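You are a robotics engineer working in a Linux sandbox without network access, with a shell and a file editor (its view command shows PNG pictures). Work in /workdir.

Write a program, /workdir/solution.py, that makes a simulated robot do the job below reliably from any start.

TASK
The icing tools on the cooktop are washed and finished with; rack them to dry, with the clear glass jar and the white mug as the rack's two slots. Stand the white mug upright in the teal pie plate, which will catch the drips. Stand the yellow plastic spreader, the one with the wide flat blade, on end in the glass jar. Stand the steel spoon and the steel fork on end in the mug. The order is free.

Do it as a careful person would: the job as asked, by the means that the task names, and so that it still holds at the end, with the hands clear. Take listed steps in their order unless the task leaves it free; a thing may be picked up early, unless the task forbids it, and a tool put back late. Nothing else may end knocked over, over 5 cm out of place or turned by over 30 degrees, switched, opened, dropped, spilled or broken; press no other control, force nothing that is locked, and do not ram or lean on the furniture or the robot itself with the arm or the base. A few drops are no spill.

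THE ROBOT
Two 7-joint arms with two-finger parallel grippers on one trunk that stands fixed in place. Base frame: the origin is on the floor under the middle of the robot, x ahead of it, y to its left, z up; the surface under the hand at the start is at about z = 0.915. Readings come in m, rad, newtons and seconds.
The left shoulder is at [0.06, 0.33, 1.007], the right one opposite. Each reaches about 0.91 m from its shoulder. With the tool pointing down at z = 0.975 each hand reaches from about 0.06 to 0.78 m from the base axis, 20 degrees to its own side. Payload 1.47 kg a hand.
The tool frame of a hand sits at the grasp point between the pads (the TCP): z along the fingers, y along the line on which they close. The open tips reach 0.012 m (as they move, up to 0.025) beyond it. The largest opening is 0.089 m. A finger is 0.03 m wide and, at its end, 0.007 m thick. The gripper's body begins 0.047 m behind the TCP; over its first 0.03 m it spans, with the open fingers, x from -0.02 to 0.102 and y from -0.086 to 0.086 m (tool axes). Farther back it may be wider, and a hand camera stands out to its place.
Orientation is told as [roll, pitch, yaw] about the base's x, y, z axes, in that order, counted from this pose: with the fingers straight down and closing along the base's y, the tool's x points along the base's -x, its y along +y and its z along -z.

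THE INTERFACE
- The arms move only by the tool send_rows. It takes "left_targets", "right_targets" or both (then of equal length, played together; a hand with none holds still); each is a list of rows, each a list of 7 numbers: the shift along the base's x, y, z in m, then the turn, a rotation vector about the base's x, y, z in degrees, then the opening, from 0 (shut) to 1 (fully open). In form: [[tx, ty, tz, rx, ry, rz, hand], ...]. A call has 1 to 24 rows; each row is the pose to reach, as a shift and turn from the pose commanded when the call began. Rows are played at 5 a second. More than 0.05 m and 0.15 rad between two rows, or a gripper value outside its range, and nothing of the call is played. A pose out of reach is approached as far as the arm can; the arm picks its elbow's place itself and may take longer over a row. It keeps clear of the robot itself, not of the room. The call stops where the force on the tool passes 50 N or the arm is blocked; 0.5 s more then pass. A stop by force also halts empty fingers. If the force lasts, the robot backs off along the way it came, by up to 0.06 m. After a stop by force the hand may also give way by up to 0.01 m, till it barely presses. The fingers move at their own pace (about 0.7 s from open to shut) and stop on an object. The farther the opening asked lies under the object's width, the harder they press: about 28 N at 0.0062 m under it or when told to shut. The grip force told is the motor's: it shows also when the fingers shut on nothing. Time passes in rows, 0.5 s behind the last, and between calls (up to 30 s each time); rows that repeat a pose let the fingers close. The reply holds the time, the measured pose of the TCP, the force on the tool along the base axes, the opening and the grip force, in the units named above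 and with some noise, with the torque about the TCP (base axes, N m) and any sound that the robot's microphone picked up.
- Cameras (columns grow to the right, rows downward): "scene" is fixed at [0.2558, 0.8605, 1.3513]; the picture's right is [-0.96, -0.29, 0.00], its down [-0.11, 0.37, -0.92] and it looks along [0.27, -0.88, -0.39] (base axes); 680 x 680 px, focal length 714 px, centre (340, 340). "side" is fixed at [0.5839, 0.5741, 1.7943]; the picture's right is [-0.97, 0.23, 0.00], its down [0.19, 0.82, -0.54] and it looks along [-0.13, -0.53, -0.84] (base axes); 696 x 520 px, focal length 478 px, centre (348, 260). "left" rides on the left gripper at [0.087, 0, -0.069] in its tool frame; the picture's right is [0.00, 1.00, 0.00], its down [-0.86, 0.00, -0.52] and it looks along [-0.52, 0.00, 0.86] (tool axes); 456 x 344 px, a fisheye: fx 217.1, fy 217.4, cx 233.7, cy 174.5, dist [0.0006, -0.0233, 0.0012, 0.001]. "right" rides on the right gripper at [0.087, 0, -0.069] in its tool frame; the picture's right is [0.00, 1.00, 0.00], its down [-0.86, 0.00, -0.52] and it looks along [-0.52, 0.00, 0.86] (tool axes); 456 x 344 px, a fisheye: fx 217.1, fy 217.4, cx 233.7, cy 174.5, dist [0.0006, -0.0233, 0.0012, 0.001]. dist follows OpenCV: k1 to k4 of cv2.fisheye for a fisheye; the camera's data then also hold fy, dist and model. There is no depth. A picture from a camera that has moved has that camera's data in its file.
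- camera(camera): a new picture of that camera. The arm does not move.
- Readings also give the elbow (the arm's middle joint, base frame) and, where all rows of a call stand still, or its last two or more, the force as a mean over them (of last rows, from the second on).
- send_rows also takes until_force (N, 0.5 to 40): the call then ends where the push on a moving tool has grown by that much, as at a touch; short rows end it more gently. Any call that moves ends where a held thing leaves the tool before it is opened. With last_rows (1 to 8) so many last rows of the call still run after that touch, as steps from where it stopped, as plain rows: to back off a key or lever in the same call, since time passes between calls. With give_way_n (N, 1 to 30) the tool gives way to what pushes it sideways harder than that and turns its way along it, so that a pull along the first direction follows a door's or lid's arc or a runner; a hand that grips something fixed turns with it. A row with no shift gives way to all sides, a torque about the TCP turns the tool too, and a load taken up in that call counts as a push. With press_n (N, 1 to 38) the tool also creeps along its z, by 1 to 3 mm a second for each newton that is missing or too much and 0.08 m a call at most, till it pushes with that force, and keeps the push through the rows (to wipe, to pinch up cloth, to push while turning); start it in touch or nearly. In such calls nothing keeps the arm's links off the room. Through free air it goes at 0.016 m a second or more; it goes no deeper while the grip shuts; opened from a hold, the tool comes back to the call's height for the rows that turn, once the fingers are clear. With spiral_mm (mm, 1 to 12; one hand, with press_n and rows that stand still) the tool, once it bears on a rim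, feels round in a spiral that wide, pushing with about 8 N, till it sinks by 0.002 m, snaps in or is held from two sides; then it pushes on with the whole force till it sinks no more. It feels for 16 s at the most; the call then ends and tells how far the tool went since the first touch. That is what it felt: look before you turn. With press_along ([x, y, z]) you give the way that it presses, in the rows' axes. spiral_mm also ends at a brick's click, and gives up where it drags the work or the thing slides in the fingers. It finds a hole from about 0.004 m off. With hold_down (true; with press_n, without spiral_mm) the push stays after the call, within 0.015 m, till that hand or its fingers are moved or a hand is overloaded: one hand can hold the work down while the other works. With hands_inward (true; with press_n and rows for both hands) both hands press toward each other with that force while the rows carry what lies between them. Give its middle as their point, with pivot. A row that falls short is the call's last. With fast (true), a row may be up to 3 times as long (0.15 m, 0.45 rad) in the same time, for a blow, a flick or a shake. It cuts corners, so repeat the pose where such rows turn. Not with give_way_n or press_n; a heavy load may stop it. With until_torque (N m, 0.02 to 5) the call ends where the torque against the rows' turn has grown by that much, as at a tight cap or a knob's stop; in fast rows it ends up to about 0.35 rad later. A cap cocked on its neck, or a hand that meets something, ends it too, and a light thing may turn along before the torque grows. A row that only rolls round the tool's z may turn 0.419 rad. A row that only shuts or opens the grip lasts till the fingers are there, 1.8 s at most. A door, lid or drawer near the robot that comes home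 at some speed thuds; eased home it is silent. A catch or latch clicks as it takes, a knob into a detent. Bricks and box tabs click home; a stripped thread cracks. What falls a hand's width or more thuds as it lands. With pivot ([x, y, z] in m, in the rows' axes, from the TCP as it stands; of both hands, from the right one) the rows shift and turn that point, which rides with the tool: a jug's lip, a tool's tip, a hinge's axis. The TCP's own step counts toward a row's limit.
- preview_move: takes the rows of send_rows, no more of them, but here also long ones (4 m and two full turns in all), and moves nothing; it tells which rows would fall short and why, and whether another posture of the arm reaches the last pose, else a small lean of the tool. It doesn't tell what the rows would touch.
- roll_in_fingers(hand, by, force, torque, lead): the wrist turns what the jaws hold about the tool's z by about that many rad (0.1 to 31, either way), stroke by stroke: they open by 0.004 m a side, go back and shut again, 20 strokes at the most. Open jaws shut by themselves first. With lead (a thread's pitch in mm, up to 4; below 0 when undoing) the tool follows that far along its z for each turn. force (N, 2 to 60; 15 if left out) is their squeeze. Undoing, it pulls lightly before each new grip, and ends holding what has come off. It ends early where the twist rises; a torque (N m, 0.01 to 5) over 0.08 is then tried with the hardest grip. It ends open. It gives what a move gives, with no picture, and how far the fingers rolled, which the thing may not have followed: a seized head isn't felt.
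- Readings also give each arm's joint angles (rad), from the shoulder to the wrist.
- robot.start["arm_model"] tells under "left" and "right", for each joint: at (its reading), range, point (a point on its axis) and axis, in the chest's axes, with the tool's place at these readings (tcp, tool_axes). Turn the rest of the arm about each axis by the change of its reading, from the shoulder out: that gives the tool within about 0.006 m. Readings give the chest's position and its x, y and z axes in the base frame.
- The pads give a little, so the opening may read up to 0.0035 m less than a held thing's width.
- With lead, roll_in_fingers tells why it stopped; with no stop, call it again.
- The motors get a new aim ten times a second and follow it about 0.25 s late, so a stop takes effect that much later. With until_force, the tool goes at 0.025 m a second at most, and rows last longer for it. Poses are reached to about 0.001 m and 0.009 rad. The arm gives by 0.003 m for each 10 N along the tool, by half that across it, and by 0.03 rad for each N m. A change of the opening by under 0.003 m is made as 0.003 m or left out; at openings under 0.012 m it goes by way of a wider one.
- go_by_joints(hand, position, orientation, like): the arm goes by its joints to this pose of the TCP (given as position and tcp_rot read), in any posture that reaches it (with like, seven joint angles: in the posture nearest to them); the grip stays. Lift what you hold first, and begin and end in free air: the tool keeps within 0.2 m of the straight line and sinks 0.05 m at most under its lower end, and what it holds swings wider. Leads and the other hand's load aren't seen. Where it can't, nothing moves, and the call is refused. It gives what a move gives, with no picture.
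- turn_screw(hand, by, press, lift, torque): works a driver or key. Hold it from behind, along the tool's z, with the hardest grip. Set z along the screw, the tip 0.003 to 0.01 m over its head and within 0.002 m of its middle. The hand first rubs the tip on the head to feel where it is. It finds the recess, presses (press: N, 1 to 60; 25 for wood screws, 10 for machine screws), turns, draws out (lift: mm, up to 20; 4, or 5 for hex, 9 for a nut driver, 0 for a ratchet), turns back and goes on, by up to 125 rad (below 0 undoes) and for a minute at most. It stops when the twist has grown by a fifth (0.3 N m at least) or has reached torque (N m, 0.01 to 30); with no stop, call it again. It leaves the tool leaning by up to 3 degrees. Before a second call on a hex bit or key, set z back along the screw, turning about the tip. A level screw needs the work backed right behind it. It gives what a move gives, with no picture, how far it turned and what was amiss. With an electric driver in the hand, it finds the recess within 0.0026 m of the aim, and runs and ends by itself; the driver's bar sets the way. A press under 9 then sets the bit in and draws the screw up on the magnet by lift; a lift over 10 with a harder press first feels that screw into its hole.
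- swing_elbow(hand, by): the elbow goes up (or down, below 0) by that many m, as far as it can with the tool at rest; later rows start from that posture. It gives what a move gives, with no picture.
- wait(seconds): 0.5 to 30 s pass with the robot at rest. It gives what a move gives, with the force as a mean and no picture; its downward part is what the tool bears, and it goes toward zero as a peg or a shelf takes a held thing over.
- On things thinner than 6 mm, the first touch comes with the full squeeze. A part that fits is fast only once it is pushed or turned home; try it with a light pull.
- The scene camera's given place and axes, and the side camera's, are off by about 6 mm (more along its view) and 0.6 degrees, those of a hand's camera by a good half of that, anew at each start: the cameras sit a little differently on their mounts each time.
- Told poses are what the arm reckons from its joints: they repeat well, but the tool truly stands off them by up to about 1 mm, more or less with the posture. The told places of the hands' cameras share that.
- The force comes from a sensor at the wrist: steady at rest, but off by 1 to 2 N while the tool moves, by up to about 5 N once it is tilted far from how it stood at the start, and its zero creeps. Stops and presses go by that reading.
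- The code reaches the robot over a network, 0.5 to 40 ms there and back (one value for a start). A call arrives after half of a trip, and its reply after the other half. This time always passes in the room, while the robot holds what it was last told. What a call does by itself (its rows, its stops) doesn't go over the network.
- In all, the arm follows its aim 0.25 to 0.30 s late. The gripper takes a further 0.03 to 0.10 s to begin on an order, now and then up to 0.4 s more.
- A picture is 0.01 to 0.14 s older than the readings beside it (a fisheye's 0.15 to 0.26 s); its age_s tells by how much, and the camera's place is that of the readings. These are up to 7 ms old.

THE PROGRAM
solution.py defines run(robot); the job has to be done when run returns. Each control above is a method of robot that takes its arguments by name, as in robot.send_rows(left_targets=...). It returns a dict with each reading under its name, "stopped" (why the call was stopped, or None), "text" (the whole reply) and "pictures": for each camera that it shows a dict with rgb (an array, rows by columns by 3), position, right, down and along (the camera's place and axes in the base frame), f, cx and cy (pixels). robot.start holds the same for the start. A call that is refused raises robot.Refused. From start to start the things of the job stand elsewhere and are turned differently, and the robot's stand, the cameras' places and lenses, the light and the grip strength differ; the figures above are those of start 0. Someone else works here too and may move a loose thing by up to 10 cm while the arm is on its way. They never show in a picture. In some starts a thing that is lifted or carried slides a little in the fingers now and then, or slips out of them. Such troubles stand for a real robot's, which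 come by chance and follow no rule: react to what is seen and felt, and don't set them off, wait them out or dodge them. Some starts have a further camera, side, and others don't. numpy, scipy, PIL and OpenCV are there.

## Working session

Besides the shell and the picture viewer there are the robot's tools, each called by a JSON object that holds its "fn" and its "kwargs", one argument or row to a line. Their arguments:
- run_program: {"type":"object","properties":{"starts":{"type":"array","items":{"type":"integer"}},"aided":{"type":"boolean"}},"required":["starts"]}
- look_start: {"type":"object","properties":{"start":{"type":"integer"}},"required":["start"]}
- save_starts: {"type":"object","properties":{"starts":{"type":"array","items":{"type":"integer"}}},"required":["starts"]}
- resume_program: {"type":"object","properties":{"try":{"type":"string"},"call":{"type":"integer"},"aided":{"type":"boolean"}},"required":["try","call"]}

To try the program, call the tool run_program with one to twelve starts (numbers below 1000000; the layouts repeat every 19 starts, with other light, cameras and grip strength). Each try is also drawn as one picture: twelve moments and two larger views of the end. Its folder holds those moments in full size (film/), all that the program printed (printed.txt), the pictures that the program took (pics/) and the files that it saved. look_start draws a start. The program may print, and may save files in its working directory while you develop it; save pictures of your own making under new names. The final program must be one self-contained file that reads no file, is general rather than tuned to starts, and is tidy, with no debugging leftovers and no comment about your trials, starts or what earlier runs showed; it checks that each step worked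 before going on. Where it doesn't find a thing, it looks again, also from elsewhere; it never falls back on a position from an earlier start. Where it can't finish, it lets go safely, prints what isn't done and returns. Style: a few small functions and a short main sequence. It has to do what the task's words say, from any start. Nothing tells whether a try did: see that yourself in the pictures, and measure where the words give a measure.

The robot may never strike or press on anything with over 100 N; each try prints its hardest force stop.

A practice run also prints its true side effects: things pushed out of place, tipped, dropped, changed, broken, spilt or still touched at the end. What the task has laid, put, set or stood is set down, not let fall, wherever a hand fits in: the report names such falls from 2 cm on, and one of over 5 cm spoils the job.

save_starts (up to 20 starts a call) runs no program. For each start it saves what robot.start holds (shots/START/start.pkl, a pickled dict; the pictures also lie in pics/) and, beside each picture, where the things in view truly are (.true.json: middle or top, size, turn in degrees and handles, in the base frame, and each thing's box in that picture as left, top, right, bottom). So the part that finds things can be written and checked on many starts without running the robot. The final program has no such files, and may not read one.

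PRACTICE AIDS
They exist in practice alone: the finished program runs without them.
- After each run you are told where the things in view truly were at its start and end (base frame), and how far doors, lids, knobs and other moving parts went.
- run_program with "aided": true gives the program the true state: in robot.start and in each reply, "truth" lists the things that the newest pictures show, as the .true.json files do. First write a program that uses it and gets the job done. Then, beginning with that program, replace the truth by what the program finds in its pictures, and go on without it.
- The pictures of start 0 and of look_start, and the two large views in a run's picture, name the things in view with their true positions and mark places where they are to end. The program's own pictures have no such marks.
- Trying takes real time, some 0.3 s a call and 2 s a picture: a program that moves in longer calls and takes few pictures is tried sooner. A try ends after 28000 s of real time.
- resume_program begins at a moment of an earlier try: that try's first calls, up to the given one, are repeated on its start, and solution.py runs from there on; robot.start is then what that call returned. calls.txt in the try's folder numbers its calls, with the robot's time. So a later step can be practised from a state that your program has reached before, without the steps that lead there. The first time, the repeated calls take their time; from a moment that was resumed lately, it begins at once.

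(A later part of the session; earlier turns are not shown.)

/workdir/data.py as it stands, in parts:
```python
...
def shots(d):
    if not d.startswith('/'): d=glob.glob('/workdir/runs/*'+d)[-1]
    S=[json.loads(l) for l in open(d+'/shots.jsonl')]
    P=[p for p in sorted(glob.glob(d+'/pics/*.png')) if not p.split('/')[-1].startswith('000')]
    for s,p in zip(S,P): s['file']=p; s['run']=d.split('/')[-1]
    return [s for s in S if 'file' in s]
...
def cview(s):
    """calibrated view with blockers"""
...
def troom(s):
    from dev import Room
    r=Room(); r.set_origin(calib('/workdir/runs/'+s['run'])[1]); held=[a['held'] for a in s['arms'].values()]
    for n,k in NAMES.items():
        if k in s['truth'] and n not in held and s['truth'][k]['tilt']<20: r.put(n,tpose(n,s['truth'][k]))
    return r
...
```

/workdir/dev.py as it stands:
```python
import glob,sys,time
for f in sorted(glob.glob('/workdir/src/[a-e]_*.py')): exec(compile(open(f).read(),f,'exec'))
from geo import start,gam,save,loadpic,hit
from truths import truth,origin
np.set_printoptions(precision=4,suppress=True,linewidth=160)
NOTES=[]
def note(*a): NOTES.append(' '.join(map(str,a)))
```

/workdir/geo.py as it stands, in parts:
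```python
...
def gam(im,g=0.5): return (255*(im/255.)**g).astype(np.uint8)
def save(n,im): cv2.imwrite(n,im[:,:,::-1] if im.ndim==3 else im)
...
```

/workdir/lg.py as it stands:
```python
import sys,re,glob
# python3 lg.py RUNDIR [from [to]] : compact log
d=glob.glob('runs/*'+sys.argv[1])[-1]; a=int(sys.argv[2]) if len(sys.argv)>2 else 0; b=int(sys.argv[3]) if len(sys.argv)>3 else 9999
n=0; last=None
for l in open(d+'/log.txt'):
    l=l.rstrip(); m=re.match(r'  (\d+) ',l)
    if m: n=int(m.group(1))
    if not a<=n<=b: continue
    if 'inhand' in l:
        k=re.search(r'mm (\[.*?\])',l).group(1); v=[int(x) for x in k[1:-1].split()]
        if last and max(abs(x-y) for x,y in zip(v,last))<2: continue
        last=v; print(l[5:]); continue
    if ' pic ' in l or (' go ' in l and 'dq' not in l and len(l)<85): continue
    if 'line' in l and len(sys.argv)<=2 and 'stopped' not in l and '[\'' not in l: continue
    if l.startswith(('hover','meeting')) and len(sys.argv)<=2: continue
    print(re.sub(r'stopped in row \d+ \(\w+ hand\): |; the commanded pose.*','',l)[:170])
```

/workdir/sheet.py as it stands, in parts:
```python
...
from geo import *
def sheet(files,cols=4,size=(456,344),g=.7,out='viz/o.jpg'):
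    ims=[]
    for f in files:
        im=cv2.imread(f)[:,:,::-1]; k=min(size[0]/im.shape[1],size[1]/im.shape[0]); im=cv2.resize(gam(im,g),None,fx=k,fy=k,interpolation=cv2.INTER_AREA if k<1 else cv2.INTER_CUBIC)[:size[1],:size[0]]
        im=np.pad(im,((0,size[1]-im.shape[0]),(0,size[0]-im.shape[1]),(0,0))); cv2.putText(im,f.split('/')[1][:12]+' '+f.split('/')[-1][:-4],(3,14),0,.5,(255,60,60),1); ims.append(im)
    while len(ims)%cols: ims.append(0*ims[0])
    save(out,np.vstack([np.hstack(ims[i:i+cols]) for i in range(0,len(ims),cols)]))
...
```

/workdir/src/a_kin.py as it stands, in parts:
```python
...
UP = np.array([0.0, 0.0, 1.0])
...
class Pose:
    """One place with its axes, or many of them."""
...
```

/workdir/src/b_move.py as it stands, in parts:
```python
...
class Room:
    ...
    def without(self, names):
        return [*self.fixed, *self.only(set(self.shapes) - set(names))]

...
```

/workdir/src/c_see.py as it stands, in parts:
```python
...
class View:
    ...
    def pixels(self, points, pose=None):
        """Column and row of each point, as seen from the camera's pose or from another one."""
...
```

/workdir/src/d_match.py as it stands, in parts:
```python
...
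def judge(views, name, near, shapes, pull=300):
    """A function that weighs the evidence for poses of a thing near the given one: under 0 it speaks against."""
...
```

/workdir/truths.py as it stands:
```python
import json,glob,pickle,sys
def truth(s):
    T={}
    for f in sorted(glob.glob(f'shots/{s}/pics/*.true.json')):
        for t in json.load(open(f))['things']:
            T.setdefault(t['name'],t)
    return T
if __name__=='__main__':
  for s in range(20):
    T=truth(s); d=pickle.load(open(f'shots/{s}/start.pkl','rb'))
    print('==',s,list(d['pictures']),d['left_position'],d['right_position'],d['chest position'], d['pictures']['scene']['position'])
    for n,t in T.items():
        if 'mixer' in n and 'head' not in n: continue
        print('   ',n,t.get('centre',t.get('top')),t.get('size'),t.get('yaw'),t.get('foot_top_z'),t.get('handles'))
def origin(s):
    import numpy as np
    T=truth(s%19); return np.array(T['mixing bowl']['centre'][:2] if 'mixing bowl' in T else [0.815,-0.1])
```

{"fn": "run_program", "kwargs": {
  "starts": [8,10,12,13,14,15,16,17,18,38,30],
  "aided": true
}}

```text
start 8: the program ran to its end; ended at 227 s after 154 calls; force stops 0; side effects: cream jar was pushed out of place; picture: runs/010_start8/film.png
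truly, at the start (base frame, m): mug middle [0.431, -0.347, 0.962], turned 116.0 degrees; pie plate middle [0.46, 0.005, 0.93], turned -90.0 degrees; plastic spreader middle [0.5, 0.17, 0.923], turned 0.0 degrees; cream jar top [0.432, -0.181, 0.919], turned 18.0 degrees; spoon middle [0.704, 0.06, 0.924], turned -125.0 degrees; mug range top [0.439, -0.363, 0.922], turned 116.0 degrees; fork middle [0.575, 0.284, 0.926], turned -6.0 degrees; glass jar middle [0.432, -0.181, 0.982], turned 18.0 degrees; silver mixer whisk middle [0.665, -0.15, 1.076], turned to -0.0 degrees (shut 0.0, open 360.0); mixing bowl middle [0.665, -0.15, 1.026], turned -90.0 degrees; silver mixer head middle [0.73, -0.15, 1.258], turned to -0.0 degrees (shut 0.0, open 50.0); silver mixer speed dial middle [0.77, -0.075, 1.26], turned to 0.0 degrees (shut 0.0, open 120.0)
truly, at the end (base frame, m): mug middle [0.455, 0.022, 0.966], turned 110.0 degrees; pie plate middle [0.46, 0.005, 0.93], turned -90.0 degrees; plastic spreader middle [0.5, 0.17, 0.923], turned 0.0 degrees; cream jar top [0.274, -0.477, 0.004], turned -113.0 degrees; spoon middle [0.457, -0.024, 1.004], turned 91.0 degrees; mug range top [0.461, 0.005, 0.926], turned 110.0 degrees; fork middle [0.473, -0.019, 1.007], turned 119.0 degrees; silver mixer whisk middle [0.665, -0.15, 1.076], turned to -0.0 degrees (shut 0.0, open 360.0); mixing bowl middle [0.665, -0.15, 1.026], turned -90.0 degrees; silver mixer head middle [0.73, -0.15, 1.258], turned to -0.0 degrees (shut 0.0, open 50.0); silver mixer speed dial middle [0.77, -0.075, 1.26], turned to 0.0 degrees (shut 0.0, open 120.0)
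truly, parts that move: silver mixer whisk turns from 0 (shut) to 360 (open) degrees: -0 at the start, -0 to -0 on the way, -0 at the end; silver mixer head turns from 0 (shut) to 50 (open) degrees: -0 at the start, -0 to -0 on the way, -0 at the end; silver mixer speed dial turns from 0 (shut) to 120 (open) degrees: 0 at the start, 0 to 0 on the way, 0 at the end; back right burner knob turns from 0 (shut) to 270 (open) degrees: 0 at the start, 0 to 0 on the way, 0 at the end; front right burner knob turns from 0 (shut) to 270 (open) degrees: 0 at the start, 0 to 0 on the way, 0 at the end; oven dial turns from 0 (shut) to 280 (open) degrees: 0 at the start, 0 to 0 on the way, 0 at the end; front left burner knob turns from 0 (shut) to 270 (open) degrees: 0 at the start, 0 to 0 on the way, 0 at the end; back left burner knob turns from 0 (shut) to 270 (open) degrees: 0 at the start, 0 to 0 on the way, 0 at the end
With the spreader: the jar is not to be found.
With the spreader: the jar is not to be found.
Not done: the spreader is not seen standing in the jar.

start 10: the program ran to its end; ended at 1117 s after 684 calls; force stops 0; side effects: none; picture: runs/010_start10/film.png
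truly, at the start (base frame, m): mug middle [0.66, -0.344, 0.962], turned 57.0 degrees; pie plate middle [0.46, 0.005, 0.93], turned -90.0 degrees; plastic spreader middle [0.5, 0.17, 0.923], turned 0.0 degrees; cream jar top [0.487, -0.281, 0.919], turned 45.0 degrees; spoon middle [0.768, 0.144, 0.924], turned -63.0 degrees; mug range top [0.65, -0.359, 0.922], turned 57.0 degrees; fork middle [0.567, 0.286, 0.926], turned 162.0 degrees; glass jar middle [0.487, -0.281, 0.982], turned 45.0 degrees; silver mixer whisk middle [0.665, -0.15, 1.076], turned to -0.0 degrees (shut 0.0, open 360.0); mixing bowl middle [0.665, -0.15, 1.026], turned -90.0 degrees; silver mixer head middle [0.73, -0.15, 1.258], turned to -0.0 degrees (shut 0.0, open 50.0); silver mixer speed dial middle [0.77, -0.075, 1.26], turned to 0.0 degrees (shut 0.0, open 120.0)
truly, at the end (base frame, m): mug middle [0.456, 0.018, 0.966], turned 112.0 degrees; pie plate middle [0.46, 0.005, 0.93], turned -90.0 degrees; plastic spreader middle [0.488, -0.281, 1.009], turned 35.0 degrees; cream jar top [0.489, -0.28, 0.919], turned 42.0 degrees; spoon middle [0.47, -0.02, 1.008], turned 113.0 degrees; mug range top [0.463, 0.001, 0.926], turned 112.0 degrees; fork middle [0.473, -0.023, 1.007], turned 115.0 degrees; glass jar middle [0.489, -0.28, 0.982], turned 42.0 degrees; silver mixer whisk middle [0.665, -0.15, 1.076], turned to -0.0 degrees (shut 0.0, open 360.0); mixing bowl middle [0.665, -0.15, 1.026], turned -90.0 degrees; silver mixer head middle [0.73, -0.15, 1.258], turned to -0.0 degrees (shut 0.0, open 50.0); silver mixer speed dial middle [0.77, -0.075, 1.26], turned to 0.0 degrees (shut 0.0, open 120.0); stand mixer middle [0.72, -0.15, 1.052], turned -90.0 degrees
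truly, parts that move: silver mixer whisk turns from 0 (shut) to 360 (open) degrees: -0 at the start, -0 to -0 on the way, -0 at the end; silver mixer head turns from 0 (shut) to 50 (open) degrees: -0 at the start, -0 to -0 on the way, -0 at the end; silver mixer speed dial turns from 0 (shut) to 120 (open) degrees: 0 at the start, 0 to 0 on the way, 0 at the end; front left burner knob turns from 0 (shut) to 270 (open) degrees: 0 at the start, 0 to 0 on the way, 0 at the end; back left burner knob turns from 0 (shut) to 270 (open) degrees: 0 at the start, 0 to 0 on the way, 0 at the end; oven dial turns from 0 (shut) to 280 (open) degrees: 0 at the start, 0 to 0 on the way, 0 at the end; back right burner knob turns from 0 (shut) to 270 (open) degrees: 0 at the start, 0 to 0 on the way, 0 at the end; front right burner knob turns from 0 (shut) to 270 (open) degrees: 0 at the start, 0 to 0 on the way, 0 at the end
With the fork: the fork does not go into the mug.
With the fork: the fork does not go into the mug.
With the fork: the fork does not go into the mug.
With the fork: the fork does not go into the mug.
With the fork: stopped (right hand): the arm was blocked; the commanded pose is now the measured one.
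With the fork: the mug is not to be found.
With the spoon: the spoon does not go into the mug.
With the spoon: the mug is not to be found.
With the fork: the fork does not go into the mug.

start 12: the program ran to its end; ended at 171 s after 124 calls; force stops 0; side effects: none; picture: runs/010_start12/film.png
truly, at the start (base frame, m): mug middle [0.471, -0.349, 0.962], turned 150.0 degrees; pie plate middle [0.46, 0.005, 0.93], turned -90.0 degrees; plastic spreader middle [0.5, 0.17, 0.923], turned 0.0 degrees; cream jar top [0.453, -0.161, 0.919], turned 112.0 degrees; spoon middle [0.703, 0.209, 0.924], turned 122.0 degrees; mug range top [0.487, -0.358, 0.922], turned 150.0 degrees; fork middle [0.476, 0.335, 0.926], turned 176.0 degrees; glass jar middle [0.453, -0.161, 0.982], turned 112.0 degrees; silver mixer whisk middle [0.665, -0.15, 1.076], turned to -0.0 degrees (shut 0.0, open 360.0); mixing bowl middle [0.665, -0.15, 1.026], turned -90.0 degrees; silver mixer head middle [0.73, -0.15, 1.258], turned to -0.0 degrees (shut 0.0, open 50.0); silver mixer speed dial middle [0.77, -0.075, 1.26], turned to 0.0 degrees (shut 0.0, open 120.0)
truly, at the end (base frame, m): mug middle [0.447, -0.004, 0.966], turned -138.0 degrees; pie plate middle [0.46, 0.005, 0.93], turned -90.0 degrees; plastic spreader middle [0.455, -0.161, 1.009], turned 84.0 degrees; cream jar top [0.454, -0.159, 0.919], turned 114.0 degrees; spoon middle [0.443, -0.006, 1.008], turned 39.0 degrees; mug range top [0.461, 0.008, 0.926], turned -138.0 degrees; fork middle [0.441, -0.01, 1.006], turned 41.0 degrees; glass jar middle [0.454, -0.159, 0.982], turned 114.0 degrees; silver mixer whisk middle [0.665, -0.15, 1.076], turned to -0.0 degrees (shut 0.0, open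 360.0); mixing bowl middle [0.665, -0.15, 1.026], turned -90.0 degrees; silver mixer head middle [0.73, -0.15, 1.258], turned to -0.0 degrees (shut 0.0, open 50.0)
truly, parts that move: silver mixer whisk turns from 0 (shut) to 360 (open) degrees: -0 at the start, -0 to -0 on the way, -0 at the end; silver mixer head turns from 0 (shut) to 50 (open) degrees: -0 at the start, -0 to -0 on the way, -0 at the end; silver mixer speed dial turns from 0 (shut) to 120 (open) degrees: 0 at the start, 0 to 0 on the way, 0 at the end; front left burner knob turns from 0 (shut) to 270 (open) degrees: 0 at the start, 0 to 0 on the way, 0 at the end; back left burner knob turns from 0 (shut) to 270 (open) degrees: 0 at the start, 0 to 0 on the way, 0 at the end; front right burner knob turns from 0 (shut) to 270 (open) degrees: 0 at the start, 0 to 0 on the way, 0 at the end; oven dial turns from 0 (shut) to 280 (open) degrees: 0 at the start, 0 to 0 on the way, 0 at the end; back right burner knob turns from 0 (shut) to 270 (open) degrees: 0 at the start, 0 to 0 on the way, 0 at the end

start 13: the program ran to its end; ended at 339 s after 224 calls; force stops 0; side effects: none; picture: runs/010_start13/film.png
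truly, at the start (base frame, m): mug middle [0.552, -0.332, 0.962], turned -177.0 degrees; pie plate middle [0.46, 0.005, 0.93], turned -90.0 degrees; plastic spreader middle [0.55, 0.191, 0.923], turned -5.0 degrees; cream jar top [0.499, -0.165, 0.919], turned 106.0 degrees; spoon middle [0.819, 0.107, 0.924], turned -115.0 degrees; mug range top [0.57, -0.331, 0.922], turned -177.0 degrees; fork middle [0.481, 0.304, 0.926], turned 170.0 degrees; glass jar middle [0.499, -0.165, 0.982], turned 106.0 degrees; silver mixer whisk middle [0.665, -0.15, 1.076], turned to -0.0 degrees (shut 0.0, open 360.0); mixing bowl middle [0.665, -0.15, 1.026], turned -90.0 degrees; silver mixer head middle [0.73, -0.15, 1.258], turned to -0.0 degrees (shut 0.0, open 50.0); silver mixer speed dial middle [0.77, -0.075, 1.26], turned to 0.0 degrees (shut 0.0, open 120.0)
truly, at the end (base frame, m): mug middle [0.452, -0.012, 0.966], turned -128.0 degrees; pie plate middle [0.46, 0.005, 0.93], turned -90.0 degrees; plastic spreader middle [0.498, -0.169, 1.009], turned 78.0 degrees; cream jar top [0.5, -0.167, 0.919], turned 105.0 degrees; spoon middle [0.439, 0.003, 1.005], turned 9.0 degrees; mug range top [0.463, 0.002, 0.926], turned -128.0 degrees; fork middle [0.442, -0.014, 1.007], turned 43.0 degrees; glass jar middle [0.5, -0.167, 0.982], turned 105.0 degrees; silver mixer whisk middle [0.665, -0.15, 1.076], turned to -0.0 degrees (shut 0.0, open 360.0); mixing bowl middle [0.665, -0.15, 1.026], turned -90.0 degrees; silver mixer head middle [0.73, -0.15, 1.258], turned to -0.0 degrees (shut 0.0, open 50.0)
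truly, parts that move: silver mixer whisk turns from 0 (shut) to 360 (open) degrees: -0 at the start, -0 to -0 on the way, -0 at the end; silver mixer head turns from 0 (shut) to 50 (open) degrees: -0 at the start, -0 to -0 on the way, -0 at the end; silver mixer speed dial turns from 0 (shut) to 120 (open) degrees: 0 at the start, 0 to 0 on the way, 0 at the end; front left burner knob turns from 0 (shut) to 270 (open) degrees: 0 at the start, 0 to 0 on the way, 0 at the end; back left burner knob turns from 0 (shut) to 270 (open) degrees: 0 at the start, 0 to 0 on the way, 0 at the end; back right burner knob turns from 0 (shut) to 270 (open) degrees: 0 at the start, 0 to 0 on the way, 0 at the end; front right burner knob turns from 0 (shut) to 270 (open) degrees: 0 at the start, 0 to 0 on the way, 0 at the end; oven dial turns from 0 (shut) to 280 (open) degrees: 0 at the start, 0 to 0 on the way, 0 at the end
With the fork: the fork does not go into the mug.
With the fork: the fork is not between the fingers.

start 14: the program ran to its end; ended at 512 s after 339 calls; force stops 0; side effects: none; picture: runs/010_start14/film.png
truly, at the start (base frame, m): mug middle [0.65, -0.363, 0.962], turned -171.0 degrees; pie plate middle [0.51, 0.005, 0.93], turned -90.0 degrees; plastic spreader middle [0.548, 0.194, 0.923], turned 155.0 degrees; cream jar top [0.495, -0.275, 0.919], turned 63.0 degrees; spoon middle [0.816, 0.224, 0.924], turned 63.0 degrees; mug range top [0.668, -0.36, 0.922], turned -171.0 degrees; fork middle [0.564, 0.305, 0.926], turned -175.0 degrees; glass jar middle [0.495, -0.275, 0.982], turned 63.0 degrees; silver mixer whisk middle [0.715, -0.15, 1.076], turned to -0.0 degrees (shut 0.0, open 360.0); mixing bowl middle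 [0.715, -0.15, 1.026], turned -90.0 degrees; silver mixer head middle [0.78, -0.15, 1.258], turned to -0.0 degrees (shut 0.0, open 50.0)
truly, at the end (base frame, m): mug middle [0.512, -0.011, 0.966], turned -97.0 degrees; pie plate middle [0.51, 0.005, 0.93], turned -90.0 degrees; plastic spreader middle [0.494, -0.274, 1.009], turned 6.0 degrees; cream jar top [0.494, -0.275, 0.919], turned 63.0 degrees; spoon middle [0.518, 0.002, 1.018], turned -144.0 degrees; mug range top [0.514, 0.006, 0.926], turned -97.0 degrees; fork middle [0.541, 0.009, 1.007], turned -179.0 degrees; glass jar middle [0.494, -0.275, 0.982], turned 63.0 degrees; silver mixer whisk middle [0.715, -0.15, 1.076], turned to -0.0 degrees (shut 0.0, open 360.0); mixing bowl middle [0.715, -0.15, 1.026], turned -90.0 degrees; silver mixer head middle [0.78, -0.15, 1.258], turned to -0.0 degrees (shut 0.0, open 50.0); silver mixer speed dial middle [0.82, -0.075, 1.26], turned to 0.0 degrees (shut 0.0, open 120.0)
truly, parts that move: silver mixer whisk turns from 0 (shut) to 360 (open) degrees: -0 at the start, -0 to -0 on the way, -0 at the end; silver mixer head turns from 0 (shut) to 50 (open) degrees: -0 at the start, -0 to -0 on the way, -0 at the end; silver mixer speed dial turns from 0 (shut) to 120 (open) degrees: 0 at the start, 0 to 0 on the way, 0 at the end; front left burner knob turns from 0 (shut) to 270 (open) degrees: 0 at the start, 0 to 0 on the way, 0 at the end; back left burner knob turns from 0 (shut) to 270 (open) degrees: 0 at the start, 0 to 0 on the way, 0 at the end; back right burner knob turns from 0 (shut) to 270 (open) degrees: 0 at the start, 0 to 0 on the way, 0 at the end; oven dial turns from 0 (shut) to 280 (open) degrees: 0 at the start, 0 to 0 on the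 way, 0 at the end; front right burner knob turns from 0 (shut) to 270 (open) degrees: 0 at the start, 0 to 0 on the way, 0 at the end
With the mug: the mug is not between the fingers.
With the fork: the fork does not go into the mug.
With the fork: the fork slipped out.
With the fork: the fork does not go into the mug.
With the spoon: the spoon slipped out.

start 15: the program ran to its end; ended at 446 s after 305 calls; force stops 0; side effects: none; picture: runs/010_start15/film.png
truly, at the start (base frame, m): mug middle [0.513, -0.297, 0.962], turned 99.0 degrees; pie plate middle [0.46, 0.055, 0.93], turned -90.0 degrees; plastic spreader middle [0.431, 0.235, 0.923], turned 5.0 degrees; cream jar top [0.441, -0.118, 0.919], turned 32.0 degrees; spoon middle [0.696, 0.119, 0.924], turned 35.0 degrees; mug range top [0.516, -0.315, 0.922], turned 99.0 degrees; fork middle [0.661, 0.389, 0.926], turned -165.0 degrees; glass jar middle [0.441, -0.118, 0.982], turned 32.0 degrees; silver mixer whisk middle [0.665, -0.1, 1.076], turned to -0.0 degrees (shut 0.0, open 360.0); mixing bowl middle [0.665, -0.1, 1.026], turned -90.0 degrees; silver mixer head middle [0.73, -0.1, 1.258], turned to -0.0 degrees (shut 0.0, open 50.0); silver mixer speed dial middle [0.77, -0.025, 1.26], turned to 0.0 degrees (shut 0.0, open 120.0); stand mixer middle [0.72, -0.1, 1.052], turned -90.0 degrees
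truly, at the end (base frame, m): mug middle [0.447, 0.059, 0.966], turned 168.0 degrees; pie plate middle [0.46, 0.055, 0.93], turned -90.0 degrees; plastic spreader middle [0.44, -0.119, 1.009], turned -156.0 degrees; cream jar top [0.441, -0.117, 0.919], turned 33.0 degrees; spoon middle [0.446, 0.034, 1.004], turned 47.0 degrees; mug range top [0.465, 0.055, 0.926], turned 168.0 degrees; fork middle [0.443, 0.04, 1.007], turned 32.0 degrees; glass jar middle [0.441, -0.117, 0.982], turned 33.0 degrees; silver mixer whisk middle [0.665, -0.1, 1.076], turned to -0.0 degrees (shut 0.0, open 360.0); mixing bowl middle [0.665, -0.1, 1.026], turned -90.0 degrees; silver mixer head middle [0.73, -0.1, 1.258], turned to -0.0 degrees (shut 0.0, open 50.0); silver mixer speed dial middle [0.77, -0.025, 1.26], turned to 0.0 degrees (shut 0.0, open 120.0)
truly, parts that move: silver mixer whisk turns from 0 (shut) to 360 (open) degrees: -0 at the start, -0 to -0 on the way, -0 at the end; silver mixer head turns from 0 (shut) to 50 (open) degrees: -0 at the start, -0 to -0 on the way, -0 at the end; silver mixer speed dial turns from 0 (shut) to 120 (open) degrees: 0 at the start, 0 to 0 on the way, 0 at the end; front left burner knob turns from 0 (shut) to 270 (open) degrees: 0 at the start, 0 to 0 on the way, 0 at the end; back left burner knob turns from 0 (shut) to 270 (open) degrees: 0 at the start, 0 to 0 on the way, 0 at the end; front right burner knob turns from 0 (shut) to 270 (open) degrees: 0 at the start, 0 to 0 on the way, 0 at the end; back right burner knob turns from 0 (shut) to 270 (open) degrees: 0 at the start, 0 to 0 on the way, 0 at the end; oven dial turns from 0 (shut) to 280 (open) degrees: 0 at the start, 0 to 0 on the way, 0 at the end
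With the spoon: the spoon does not go into the mug.
With the spoon: stopped (right hand): the arm was blocked; the commanded pose is now the measured one.
With the spoon: the spoon does not go into the mug.

start 16: the program ran to its end; ended at 387 s after 266 calls; force stops 0; side effects: none; picture: runs/010_start16/film.png
truly, at the start (base frame, m): mug middle [0.684, -0.338, 0.962], turned 143.0 degrees; pie plate middle [0.46, 0.005, 0.93], turned -90.0 degrees; plastic spreader middle [0.436, 0.26, 0.923], turned 85.0 degrees; cream jar top [0.496, -0.167, 0.919], turned -136.0 degrees; spoon middle [0.701, 0.075, 0.924], turned -88.0 degrees; mug range top [0.698, -0.349, 0.922], turned 143.0 degrees; fork middle [0.728, 0.284, 0.926], turned -122.0 degrees; glass jar middle [0.496, -0.167, 0.982], turned -136.0 degrees; silver mixer whisk middle [0.665, -0.15, 1.076], turned to -0.0 degrees (shut 0.0, open 360.0); mixing bowl middle [0.665, -0.15, 1.026], turned -90.0 degrees; silver mixer head middle [0.73, -0.15, 1.258], turned to -0.0 degrees (shut 0.0, open 50.0)
truly, at the end (base frame, m): mug middle [0.444, -0.009, 0.966], turned -160.0 degrees; pie plate middle [0.46, 0.005, 0.93], turned -90.0 degrees; plastic spreader middle [0.5, -0.166, 1.009], turned 144.0 degrees; cream jar top [0.497, -0.163, 0.919], turned -137.0 degrees; spoon middle [0.484, -0.019, 1.004], turned 147.0 degrees; mug range top [0.46, -0.003, 0.926], turned -160.0 degrees; fork middle [0.478, -0.023, 1.007], turned 133.0 degrees; glass jar middle [0.497, -0.163, 0.982], turned -137.0 degrees; silver mixer whisk middle [0.665, -0.15, 1.076], turned to -0.0 degrees (shut 0.0, open 360.0); mixing bowl middle [0.665, -0.15, 1.026], turned -90.0 degrees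; silver mixer head middle [0.73, -0.15, 1.258], turned to -0.0 degrees (shut 0.0, open 50.0); silver mixer speed dial middle [0.77, -0.075, 1.26], turned to 0.0 degrees (shut 0.0, open 120.0); stand mixer middle [0.72, -0.15, 1.052], turned -90.0 degrees
truly, parts that move: silver mixer whisk turns from 0 (shut) to 360 (open) degrees: -0 at the start, -0 to -0 on the way, -0 at the end; silver mixer head turns from 0 (shut) to 50 (open) degrees: -0 at the start, -0 to -0 on the way, -0 at the end; silver mixer speed dial turns from 0 (shut) to 120 (open) degrees: 0 at the start, 0 to 0 on the way, 0 at the end; back right burner knob turns from 0 (shut) to 270 (open) degrees: 0 at the start, 0 to 0 on the way, 0 at the end; front right burner knob turns from 0 (shut) to 270 (open) degrees: 0 at the start, 0 to 0 on the way, 0 at the end; front left burner knob turns from 0 (shut) to 270 (open) degrees: 0 at the start, 0 to 0 on the way, 0 at the end; back left burner knob turns from 0 (shut) to 270 (open) degrees: 0 at the start, 0 to 0 on the way, 0 at the end; oven dial turns from 0 (shut) to 280 (open) degrees: 0 at the start, 0 to 0 on the way, 0 at the end
With the fork: the fork does not go into the mug.
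With the fork: the fork does not go into the mug.

start 17: the program ran to its end; ended at 195 s after 142 calls; force stops 0; side effects: none; picture: runs/010_start17/film.png
truly, at the start (base frame, m): mug middle [0.578, -0.344, 0.962], turned -57.0 degrees; pie plate middle [0.381, -0.03, 0.93], turned 177.0 degrees; plastic spreader middle [0.673, 0.199, 0.923], turned 168.0 degrees; cream jar top [0.4, -0.205, 0.919], turned -90.0 degrees; spoon middle [0.819, 0.165, 0.924], turned -83.0 degrees; mug range top [0.568, -0.329, 0.922], turned -57.0 degrees; fork middle [0.639, 0.307, 0.926], turned -175.0 degrees; glass jar middle [0.4, -0.205, 0.982], turned -90.0 degrees; silver mixer whisk middle [0.615, -0.15, 1.076], turned to -0.0 degrees (shut 0.0, open 360.0); silver mixer head middle [0.68, -0.15, 1.258], turned to -0.0 degrees (shut 0.0, open 50.0); mixing bowl middle [0.615, -0.15, 1.026], turned -90.0 degrees; silver mixer speed dial middle [0.72, -0.075, 1.26], turned to 0.0 degrees (shut 0.0, open 120.0); stand mixer middle [0.67, -0.15, 1.052], turned -90.0 degrees
truly, at the end (base frame, m): mug middle [0.404, -0.031, 0.966], turned -7.0 degrees; pie plate middle [0.381, -0.03, 0.93], turned 177.0 degrees; plastic spreader middle [0.401, -0.204, 1.009], turned -118.0 degrees; cream jar top [0.4, -0.205, 0.919], turned -90.0 degrees; spoon middle [0.38, -0.034, 1.026], turned 10.0 degrees; mug range top [0.386, -0.029, 0.926], turned -7.0 degrees; fork middle [0.367, -0.047, 1.007], turned 45.0 degrees; glass jar middle [0.4, -0.205, 0.982], turned -90.0 degrees; silver mixer whisk middle [0.615, -0.15, 1.076], turned to -0.0 degrees (shut 0.0, open 360.0); silver mixer head middle [0.68, -0.15, 1.258], turned to -0.0 degrees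 (shut 0.0, open 50.0); mixing bowl middle [0.615, -0.15, 1.026], turned -90.0 degrees; silver mixer speed dial middle [0.72, -0.075, 1.26], turned to 0.0 degrees (shut 0.0, open 120.0)
truly, parts that move: silver mixer whisk turns from 0 (shut) to 360 (open) degrees: -0 at the start, -0 to -0 on the way, -0 at the end; silver mixer head turns from 0 (shut) to 50 (open) degrees: -0 at the start, -0 to -0 on the way, -0 at the end; silver mixer speed dial turns from 0 (shut) to 120 (open) degrees: 0 at the start, 0 to 0 on the way, 0 at the end; front left burner knob turns from 0 (shut) to 270 (open) degrees: 0 at the start, 0 to 0 on the way, 0 at the end; back left burner knob turns from 0 (shut) to 270 (open) degrees: 0 at the start, 0 to 0 on the way, 0 at the end; back right burner knob turns from 0 (shut) to 270 (open) degrees: 0 at the start, 0 to 0 on the way, 0 at the end; front right burner knob turns from 0 (shut) to 270 (open) degrees: 0 at the start, 0 to 0 on the way, 0 at the end; oven dial turns from 0 (shut) to 280 (open) degrees: 0 at the start, 0 to 0 on the way, 0 at the end
With the fork: the fork slipped out.

start 18: the program ran to its end; ended at 819 s after 617 calls; force stops 0; side effects: cream jar tipped; cream jar was pushed out of place; picture: runs/010_start18/film.png
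truly, at the start (base frame, m): mug middle [0.498, -0.393, 0.962], turned -46.0 degrees; pie plate middle [0.51, -0.045, 0.93], turned -90.0 degrees; plastic spreader middle [0.762, -0.009, 0.923], turned 163.0 degrees; cream jar top [0.487, -0.2, 0.919], turned 48.0 degrees; spoon middle [0.759, 0.193, 0.924], turned -74.0 degrees; mug range top [0.486, -0.38, 0.922], turned -46.0 degrees; fork middle [0.527, 0.285, 0.926], turned -11.0 degrees; glass jar middle [0.487, -0.2, 0.982], turned 48.0 degrees; silver mixer whisk middle [0.715, -0.2, 1.076], turned to -0.0 degrees (shut 0.0, open 360.0); mixing bowl middle [0.715, -0.2, 1.026], turned -90.0 degrees; silver mixer head middle [0.78, -0.2, 1.258], turned to -0.0 degrees (shut 0.0, open 50.0)
truly, at the end (base frame, m): mug middle [0.541, -0.282, 0.962], turned 25.0 degrees; pie plate middle [0.51, -0.04, 0.93], turned -91.0 degrees; plastic spreader middle [0.762, -0.009, 0.923], turned 163.0 degrees; cream jar top [0.521, -0.102, 0.952], turned 14.0 degrees; spoon middle [0.527, -0.313, 1.001], turned 112.0 degrees; mug range top [0.524, -0.29, 0.922], turned 25.0 degrees; fork middle [0.542, -0.311, 1.004], turned 131.0 degrees; glass jar middle [0.504, -0.041, 0.952], turned 14.0 degrees; silver mixer whisk middle [0.715, -0.2, 1.076], turned to -0.0 degrees (shut 0.0, open 360.0); mixing bowl middle [0.715, -0.2, 1.026], turned -90.0 degrees; silver mixer head middle [0.78, -0.2, 1.258], turned to -0.0 degrees (shut 0.0, open 50.0)
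truly, parts that move: silver mixer whisk turns from 0 (shut) to 360 (open) degrees: -0 at the start, -0 to -0 on the way, -0 at the end; silver mixer head turns from 0 (shut) to 50 (open) degrees: -0 at the start, -0 to -0 on the way, -0 at the end; silver mixer speed dial turns from 0 (shut) to 120 (open) degrees: 0 at the start, 0 to 0 on the way, 0 at the end; back right burner knob turns from 0 (shut) to 270 (open) degrees: 0 at the start, 0 to 0 on the way, 0 at the end; front right burner knob turns from 0 (shut) to 270 (open) degrees: 0 at the start, 0 to 0 on the way, 0 at the end; front left burner knob turns from 0 (shut) to 270 (open) degrees: 0 at the start, 0 to 0 on the way, 0 at the end; oven dial turns from 0 (shut) to 280 (open) degrees: 0 at the start, 0 to 0 on the way, 0 at the end; back left burner knob turns from 0 (shut) to 270 (open) degrees: 0 at the start, 0 to 0 on the way, 0 at the end
With the mug: the mug does not go into the plate.
With the mug: the mug does not go into the plate.
With the mug: the mug does not go into the plate.
With the mug: the mug does not go into the plate.
With the mug: the mug does not go into the plate.
With the mug: the mug does not go into the plate.
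With the spreader: the jar is not to be found.
With the fork: the right arm took another posture.
With the fork: the right arm took another posture.
With the mug: the mug does not go into the plate.
With the mug: the mug does not go into the plate.
With the mug: the mug does not go into the plate.
With the mug: the mug does not go into the plate.
With the mug: the mug does not go into the plate.
With the mug: the mug does not go into the plate.
With the spreader: the jar is not to be found.
Not done: the mug is not seen standing in the plate.
Not done: the spreader is not seen standing in the jar.
Not done: the fork is not seen standing in the mug.
Not done: the spoon is not seen standing in the mug.

start 38: the program ran to its end; ended at 190 s after 136 calls; force stops 0; side effects: none; picture: runs/010_start38/film.png
truly, at the start (base frame, m): mug middle [0.451, -0.273, 0.962], turned -153.0 degrees; pie plate middle [0.46, 0.055, 0.93], turned -90.0 degrees; plastic spreader middle [0.663, 0.081, 0.923], turned 177.0 degrees; cream jar top [0.445, -0.109, 0.919], turned -170.0 degrees; spoon middle [0.699, 0.312, 0.924], turned -99.0 degrees; mug range top [0.467, -0.265, 0.922], turned -153.0 degrees; fork middle [0.556, 0.33, 0.926], turned 41.0 degrees; glass jar middle [0.445, -0.109, 0.982], turned -170.0 degrees; silver mixer whisk middle [0.665, -0.1, 1.076], turned to -0.0 degrees (shut 0.0, open 360.0); silver mixer head middle [0.73, -0.1, 1.258], turned to -0.0 degrees (shut 0.0, open 50.0); mixing bowl middle [0.665, -0.1, 1.026], turned -90.0 degrees; silver mixer speed dial middle [0.77, -0.025, 1.26], turned to 0.0 degrees (shut 0.0, open 120.0)
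truly, at the end (base frame, m): mug middle [0.445, 0.056, 0.966], turned 164.0 degrees; pie plate middle [0.46, 0.055, 0.93], turned -90.0 degrees; plastic spreader middle [0.447, -0.107, 1.009], turned -119.0 degrees; cream jar top [0.446, -0.111, 0.919], turned -169.0 degrees; spoon middle [0.48, 0.029, 1.004], turned 129.0 degrees; mug range top [0.462, 0.051, 0.926], turned 164.0 degrees; fork middle [0.473, 0.027, 1.007], turned 117.0 degrees; glass jar middle [0.446, -0.111, 0.982], turned -169.0 degrees; silver mixer whisk middle [0.665, -0.1, 1.076], turned to -0.0 degrees (shut 0.0, open 360.0); mixing bowl middle [0.665, -0.1, 1.026], turned -90.0 degrees; silver mixer head middle [0.73, -0.1, 1.258], turned to -0.0 degrees (shut 0.0, open 50.0)
truly, parts that move: silver mixer whisk turns from 0 (shut) to 360 (open) degrees: -0 at the start, -0 to -0 on the way, -0 at the end; silver mixer head turns from 0 (shut) to 50 (open) degrees: -0 at the start, -0 to -0 on the way, -0 at the end; silver mixer speed dial turns from 0 (shut) to 120 (open) degrees: 0 at the start, 0 to 0 on the way, 0 at the end; front left burner knob turns from 0 (shut) to 270 (open) degrees: 0 at the start, 0 to 0 on the way, 0 at the end; back left burner knob turns from 0 (shut) to 270 (open) degrees: 0 at the start, 0 to 0 on the way, 0 at the end; front right burner knob turns from 0 (shut) to 270 (open) degrees: 0 at the start, 0 to 0 on the way, 0 at the end; oven dial turns from 0 (shut) to 280 (open) degrees: 0 at the start, 0 to 0 on the way, 0 at the end; back right burner knob turns from 0 (shut) to 270 (open) degrees: 0 at the start, 0 to 0 on the way, 0 at the end

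start 30: the program ran to its end; ended at 8 s after 12 calls; force stops 0; side effects: none; picture: runs/010_start30/film.png
truly, at the start (base frame, m): mug middle [0.625, -0.242, 0.962], turned 119.0 degrees; pie plate middle [0.61, 0.055, 0.93], turned -90.0 degrees; plastic spreader middle [0.65, 0.22, 0.923], turned 0.0 degrees; cream jar top [0.643, -0.098, 0.919], turned -16.0 degrees; spoon middle [0.851, 0.162, 0.924], turned 174.0 degrees; mug range top [0.634, -0.258, 0.922], turned 119.0 degrees; fork middle [0.885, 0.323, 0.926], turned 34.0 degrees; freezer door middle [0.347, -0.881, 1.421], turned to 0.0 degrees (shut 0.0, open 100.0); glass jar middle [0.643, -0.098, 0.982], turned -16.0 degrees
truly, at the end (base frame, m): mug middle [0.625, -0.242, 0.962], turned 119.0 degrees; pie plate middle [0.61, 0.055, 0.93], turned -90.0 degrees; plastic spreader middle [0.65, 0.22, 0.923], turned 0.0 degrees; cream jar top [0.643, -0.098, 0.919], turned -16.0 degrees; spoon middle [0.851, 0.162, 0.924], turned 174.0 degrees; mug range top [0.634, -0.258, 0.922], turned 119.0 degrees; fork middle [0.885, 0.323, 0.926], turned 34.0 degrees; freezer door middle [0.347, -0.881, 1.421], turned to 0.0 degrees (shut 0.0, open 100.0)
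truly, parts that move: freezer door turns from 0 (shut) to 100 (open) degrees: 0 at the start, 0 to 0 on the way, 0 at the end
Stopped: the cooktop is not to be seen.
Not done: the mug is not seen standing in the plate.
Not done: the spreader is not seen standing in the jar.
Not done: the fork is not seen standing in the mug.
Not done: the spoon is not seen standing in the mug.
```

```bash
cd /workdir && python3 lg.py 010_start8 0 62 | cut -c1-170; echo ------; python3 lg.py 010_start18 0 50 | cut -c1-170
```

```text
hover left clear 0.123 cost -3.59 total -3.48 [ 0.81 -0.35 -0.3   1.78  0.06  1.33 -2.44] 1
hover right clear 0.044 cost -5.00 total -4.56 [ 0.47 -0.   -0.68  1.49  0.36  1.47 -0.99] 2
hover left clear 0.042 cost -4.95 total -4.52 [ 0.8  -0.35  0.03  2.03 -0.23  1.19  0.27] 1
hover left clear 0.028 cost -4.78 total -4.41 [ 0.52  0.14 -0.38  1.71  0.62  0.8  -0.55] 1
hover right clear 0.014 cost -5.00 total -4.63 [ 0.51  0.16 -0.53  1.07  0.26  1.99 -2.41] 2
find mug 5 0.34 [ 0.44  -0.363  0.915]
find plate 5 0.42 [0.463 0.002 0.915]
find spreader 5 0.39 [0.502 0.168 0.915]
find fork 5 0.28 [0.574 0.283 0.915]
find spoon 5 0.44 [0.706 0.06  0.915]
find jar 5 0.13 [ 0.432 -0.183  0.915]
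find jar 5 0.05 [0.458 0.191 0.915]
find jar 5 0.04 [0.558 0.169 0.915]
find jar 5 -0.06 [ 0.685 -0.005  0.915]
hover left clear 0.086 cost -3.94 total -3.68 [ 0.5  -0.22 -0.35  1.74  0.14  1.43 -1.3 ] 1
find jar 6 0.13 [ 0.432 -0.183  0.915]
find jar 6 0.03 [ 0.442 -0.359  0.915]
find jar 6 0.02 [0.558 0.169 0.915]
find jar 6 -0.00 [0.412 0.251 0.915]
hover right clear 0.024 cost -4.90 total -4.28 [ 0.32 -0.08 -0.55  1.52  0.38  1.66  1.49] 2
find jar 7 0.09 [ 0.43  -0.183  0.915]
find jar 7 0.02 [0.558 0.169 0.915]
find jar 7 0.01 [ 0.442 -0.36   0.915]
find jar 7 -0.06 [ 0.684 -0.006  0.915]
hover left clear 0.052 cost -4.51 total -3.79 [ 0.27  0.53 -0.33  0.93  0.23  1.46  2.47] 1
find jar 8 0.09 [ 0.433 -0.182  0.915]
find jar 8 0.01 [ 0.442 -0.36   0.915]
find jar 8 -0.00 [0.558 0.169 0.915]
find jar 8 -0.08 [ 0.677 -0.009  0.915]
hover right clear 0.033 cost -4.11 total -3.57 [ 0.28 -0.41 -0.46  2.2   0.68  0.92 -1.34] 1
find jar 9 0.10 [ 0.432 -0.182  0.915]
find jar 9 -0.00 [0.558 0.169 0.915]
find jar 9 -0.03 [ 0.442 -0.36   0.915]
find jar 9 -0.08 [ 0.677 -0.009  0.915]
hover left clear 0.013 cost -5.00 total -3.83 [ 0.08 -0.95 -0.05  2.62  0.26  0.81  0.93] 1
find jar 10 0.09 [ 0.432 -0.182  0.915]
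find jar 10 -0.03 [ 0.442 -0.36   0.915]
find jar 10 -0.04 [0.558 0.168 0.915]
find jar 10 -0.09 [ 0.677 -0.009  0.915]
hover right clear 0.031 cost -4.13 total -3.67 [ 0.2   0.19 -0.52  1.37  0.95  1.41 -0.09] 2
STEP mug
hover left clear 0.155 cost -5.00 total -4.42 [ 0.31 -0.44 -0.44  1.94  0.76  1.7  -1.68] 1
hover right clear 0.015 cost 0.00 total 0.37 [ 0.25 -0.27 -0.35  1.94 -0.09  1.46 -0.57] 1
  37 [66.7] line r [ 0.457 -0.395  1.095] F [0.1, -0.1, -0.1] gap 0.0448
follow mug 0.21 [-0.002 -0.001  0.   ]
  39 [67.5] line r [ 0.455 -0.395  1.095] F [0.0, 0.0, 0.0] gap 0.0448
  40 [72.0] line r [ 0.455 -0.395  0.995] F [0.1, -0.3, 0.0] gap 0.0448
follow mug 0.09 [ 0.    -0.001  0.   ]
  42 [73.7] line r [ 0.455 -0.395  0.995] F [0.5, 0.2, 1.1] gap 0.0077
  43 [74.4] line r [ 0.455 -0.395  1.014] F [-0.5, 0.0, -3.1] gap 0.0077
 inhand mug off(tool) mm [1 0 0] tilt 2 yaw 118.0 z [0.931, 1.03]
  44 [76.0] line r [ 0.455 -0.395  1.095] F [0.3, -0.4, -3.2] gap 0.0077
hover right clear 0.033 cost 0.00 total 0.32 [ 0.54  0.12  0.09  1.53 -0.    1.5   0.32] 2
  45 [78.5] go r [ 0.434 -0.077  1.08 ] F [0.1, -0.4, -2.9] gap 0.0077   ['heard: thud, thud']
follow plate 0.21 [-0.002  0.     0.   ]
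  49 [81.4] line r [ 0.472 -0.032  1.099] F [0.0, -0.5, -3.1] gap 0.0077
  50 [86.3] line r [ 0.472 -0.032  1.   ] F [0.1, -0.5, -2.2] gap 0.0077  TOUCH
lower mug True 0.001
follow plate 0.20 [-0.003  0.002  0.   ]
  53 [87.9] line r [ 0.472 -0.032  1.   ] F [0.3, -0.4, 0.0] gap 0.04
  54 [89.5] line r [ 0.472 -0.032  1.09 ] F [0.3, -0.3, 0.0] gap 0.04
follow plate 0.26 [0.001 0.    0.   ]
follow mug 0.31 [-0.    -0.002 -0.   ]
STEP spreader
hover right clear 0.075 cost -5.00 total -4.69 [ 0.33 -0.48 -0.16  1.94  0.13  1.4   0.44] 2
hover left clear 0.019 cost -5.00 total -4.60 [ 0.38  0.28 -0.44  1.43  0.61  1.2  -2.12] 1
find jar 2 0.06 [ 0.463 -0.042  0.915]
find jar 2 0.05 [ 0.439 -0.126  0.915]
find jar 2 0.03 [0.552 0.245 0.915]
find jar 2 -0.05 [0.558 0.169 0.915]
hover right clear 0.085 cost -4.84 total -4.58 [ 0.39 -0.58  0.46  2.15 -0.43  1.25  1.11] 1
------
hover left clear 0.123 cost -3.59 total -3.43 [ 1.16 -0.11 -0.64  1.54  0.09  1.31 -2.43] 1
hover right clear 0.054 cost -5.00 total -4.35 [ 0.08  0.3  -0.5   1.14  0.53  1.61 -1.12] 1
hover left clear 0.117 cost -4.42 total -4.20 [ 1.    0.03 -0.7   1.52  0.37  1.19 -1.07] 1
hover left clear 0.049 cost -4.99 total -4.62 [ 1.05  0.42 -0.65  1.27  0.13  1.03  0.88] 1
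hover right clear 0.067 cost -4.60 total -4.09 [ 0.3  -0.03 -0.16  1.45 -0.26  1.69  1.67] 1
  11 [15.8] go r [ 0.518 -0.329  1.193] F [0.3, -0.1, 0.0] gap 0.0888 dq 0.17
find mug 5 0.35 [ 0.486 -0.381  0.915]
find plate 5 0.34 [ 0.514 -0.048  0.915]
find spreader 5 0.39 [ 0.762 -0.008  0.915]
find fork 5 0.34 [0.527 0.284 0.915]
find spoon 5 0.25 [0.76  0.192 0.915]
find jar 5 0.13 [ 0.489 -0.378  0.915]
find jar 5 0.09 [ 0.488 -0.201  0.915]
find jar 5 -0.05 [0.704 0.007 0.915]
find jar 5 -0.09 [ 0.494 -0.093  0.915]
hover left clear 0.044 cost -4.93 total -4.47 [ 0.62  0.2  -0.72  1.45  0.47  1.44 -1.68] 1
find jar 6 0.13 [ 0.489 -0.378  0.915]
find jar 6 0.09 [ 0.488 -0.201  0.915]
find jar 6 -0.01 [0.705 0.006 0.915]
find jar 6 -0.09 [ 0.494 -0.093  0.915]
hover right clear 0.061 cost -4.35 total -4.22 [ 0.68 -0.07 -0.11  1.64 -0.47  1.71  1.34] 1
find jar 7 0.12 [ 0.486 -0.201  0.915]
find jar 7 0.09 [ 0.489 -0.378  0.915]
find jar 7 -0.01 [0.704 0.006 0.915]
find jar 7 -0.07 [ 0.494 -0.093  0.915]
hover left clear 0.037 cost -4.40 total -3.89 [ 0.82  0.11 -0.61  1.73  0.13  0.63  1.41] 1
find jar 8 0.12 [ 0.486 -0.201  0.915]
find jar 8 0.09 [ 0.489 -0.378  0.915]
find jar 8 0.00 [0.706 0.005 0.915]
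find jar 8 -0.07 [ 0.494 -0.093  0.915]
hover right clear 0.021 cost -4.20 total -3.74 [ 0.25 -0.08 -0.47  1.95  0.95  0.84 -0.03] 2
find jar 9 0.11 [ 0.487 -0.2    0.915]
find jar 9 0.09 [ 0.489 -0.378  0.915]
find jar 9 0.00 [0.706 0.005 0.915]
find jar 9 -0.10 [ 0.494 -0.093  0.915]
hover left clear 0.021 cost -4.57 total -4.04 [ 0.27  0.72 -0.48  0.86  0.92  1.16  0.66] 1
find jar 10 0.11 [ 0.487 -0.2    0.915]
find jar 10 0.09 [ 0.489 -0.378  0.915]
find jar 10 -0.03 [0.706 0.006 0.915]
find jar 10 -0.11 [ 0.494 -0.093  0.915]
hover right clear 0.025 cost -4.40 total -4.13 [ 0.18  0.28 -0.61  1.44  1.35  1.22 -0.39] 1
STEP mug
hover left clear 0.112 cost -5.00 total -4.17 [ 0.05 -0.59  0.    2.17  0.74  1.33 -1.23] 2
hover right clear 0.015 cost 0.00 total 0.40 [ 0.23 -0.11 -0.25  1.79 -0.03  1.46  0.53] 2
  32 [56.9] go r [ 0.573 -0.4    1.153] F [0.3, 0.0, 0.2] gap 0.0888 dq 0.12
  34 [59.9] line r [ 0.505 -0.35   1.095] F [0.2, -0.2, -0.1] gap 0.0449
follow mug 0.23 [0.    0.001 0.   ]
  36 [60.8] line r [ 0.506 -0.349  1.095] F [0.4, -0.1, -0.1] gap 0.0449
  37 [65.4] line r [ 0.505 -0.349  0.994] F [0.2, 0.1, 0.2] gap 0.0449
follow mug 0.05 [-0.001 -0.     0.   ]
  39 [67.0] line r [ 0.505 -0.349  0.995] F [0.2, -0.6, 1.1] gap 0.0076
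  40 [67.8] line r [ 0.506 -0.35   1.015] F [0.2, -0.1, -2.9] gap 0.0076
 inhand mug off(tool) mm [ 0 -1  0] tilt 2 yaw -47.0 z [0.932, 1.031]
  41 [69.4] line r [ 0.506 -0.35   1.095] F [0.1, 0.2, -3.0] gap 0.0076
hover right clear 0.033 cost 0.00 total 0.26 [ 0.58  0.17  0.05  1.46 -0.01  1.51 -0.26] 2
      MOVED glass jar [0.487, -0.2, 0.982] -> [0.489, -0.126, 0.978] yaw 48.0 24.0 tilt 80 [0.923, 1.032]
follow plate 0.19 [-0.002  0.007  0.   ]
  46 [73.0] line r [ 0.484 -0.018  1.099] F [0.3, 0.3, -2.1] gap 0.0076
  47 [75.0] line r [ 0.484 -0.019  1.073] F [0.3, 0.2, -2.4] gap 0.0076  TOUCH
      MOVED glass jar [0.489, -0.126, 0.978] -> [0.498, -0.101, 0.97] yaw 24.0 -59.0 tilt 110 [0.91, 1.03]
lower mug True 0.074
  48 [76.0] line r [ 0.484 -0.02   1.099] F [0.3, 0.0, -3.0] gap 0.0076
hover right clear 0.033 cost 0.00 total 0.08 [ 0.53  0.18  0.12  1.45 -0.03  1.52 -0.24] 1
follow plate 0.21 [ 0. -0.  0.]
```

```bash
cd /workdir && cat > t_jar.py <<'E'
from dev import *
from data import *
from geo import gam,save
import sys
rows=[]
for d in sys.argv[1:]:
    S=[s for s in shots(d) if s['tag']=='survey'][:10]; ims=[]
    for s in S:
        v=cview(s); room=troom(s); 
        if 'jar' not in room.poses: continue
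        T=room.poses['jar']; c=v.pixels((T.pos+.06*UP)[None])[0]
        if not(0<c[0]<456 and 0<c[1]<344): continue
        ev=judge([v],'jar',T,room.without(['jar','top','plate','spoon','fork']))(Pose(T.pos[None],T.rot[None]))[0]
        im=np.pad(gam(v.picture['rgb'],.6),((100,100),(100,100),(0,0))); x,y=(c+100).astype(int)
        im=cv2.resize(im[y-60:y+60,x-60:x+60],(240,240),interpolation=cv2.INTER_CUBIC)
        cv2.putText(im,'%s %.2f d%.2f'%(s['camera'][0],ev,np.linalg.norm(v.pose.pos-T.pos)),(3,14),0,.5,(255,60,60),1); ims.append(im)
    ims=(ims+[0*ims[0]]*6)[:6]; rows.append(np.hstack(ims))
save('viz/o.jpg',np.vstack(rows))
E
python3 t_jar.py 010_start8 010_start18 010_start12 010_start14
```

```text
(no output)
```

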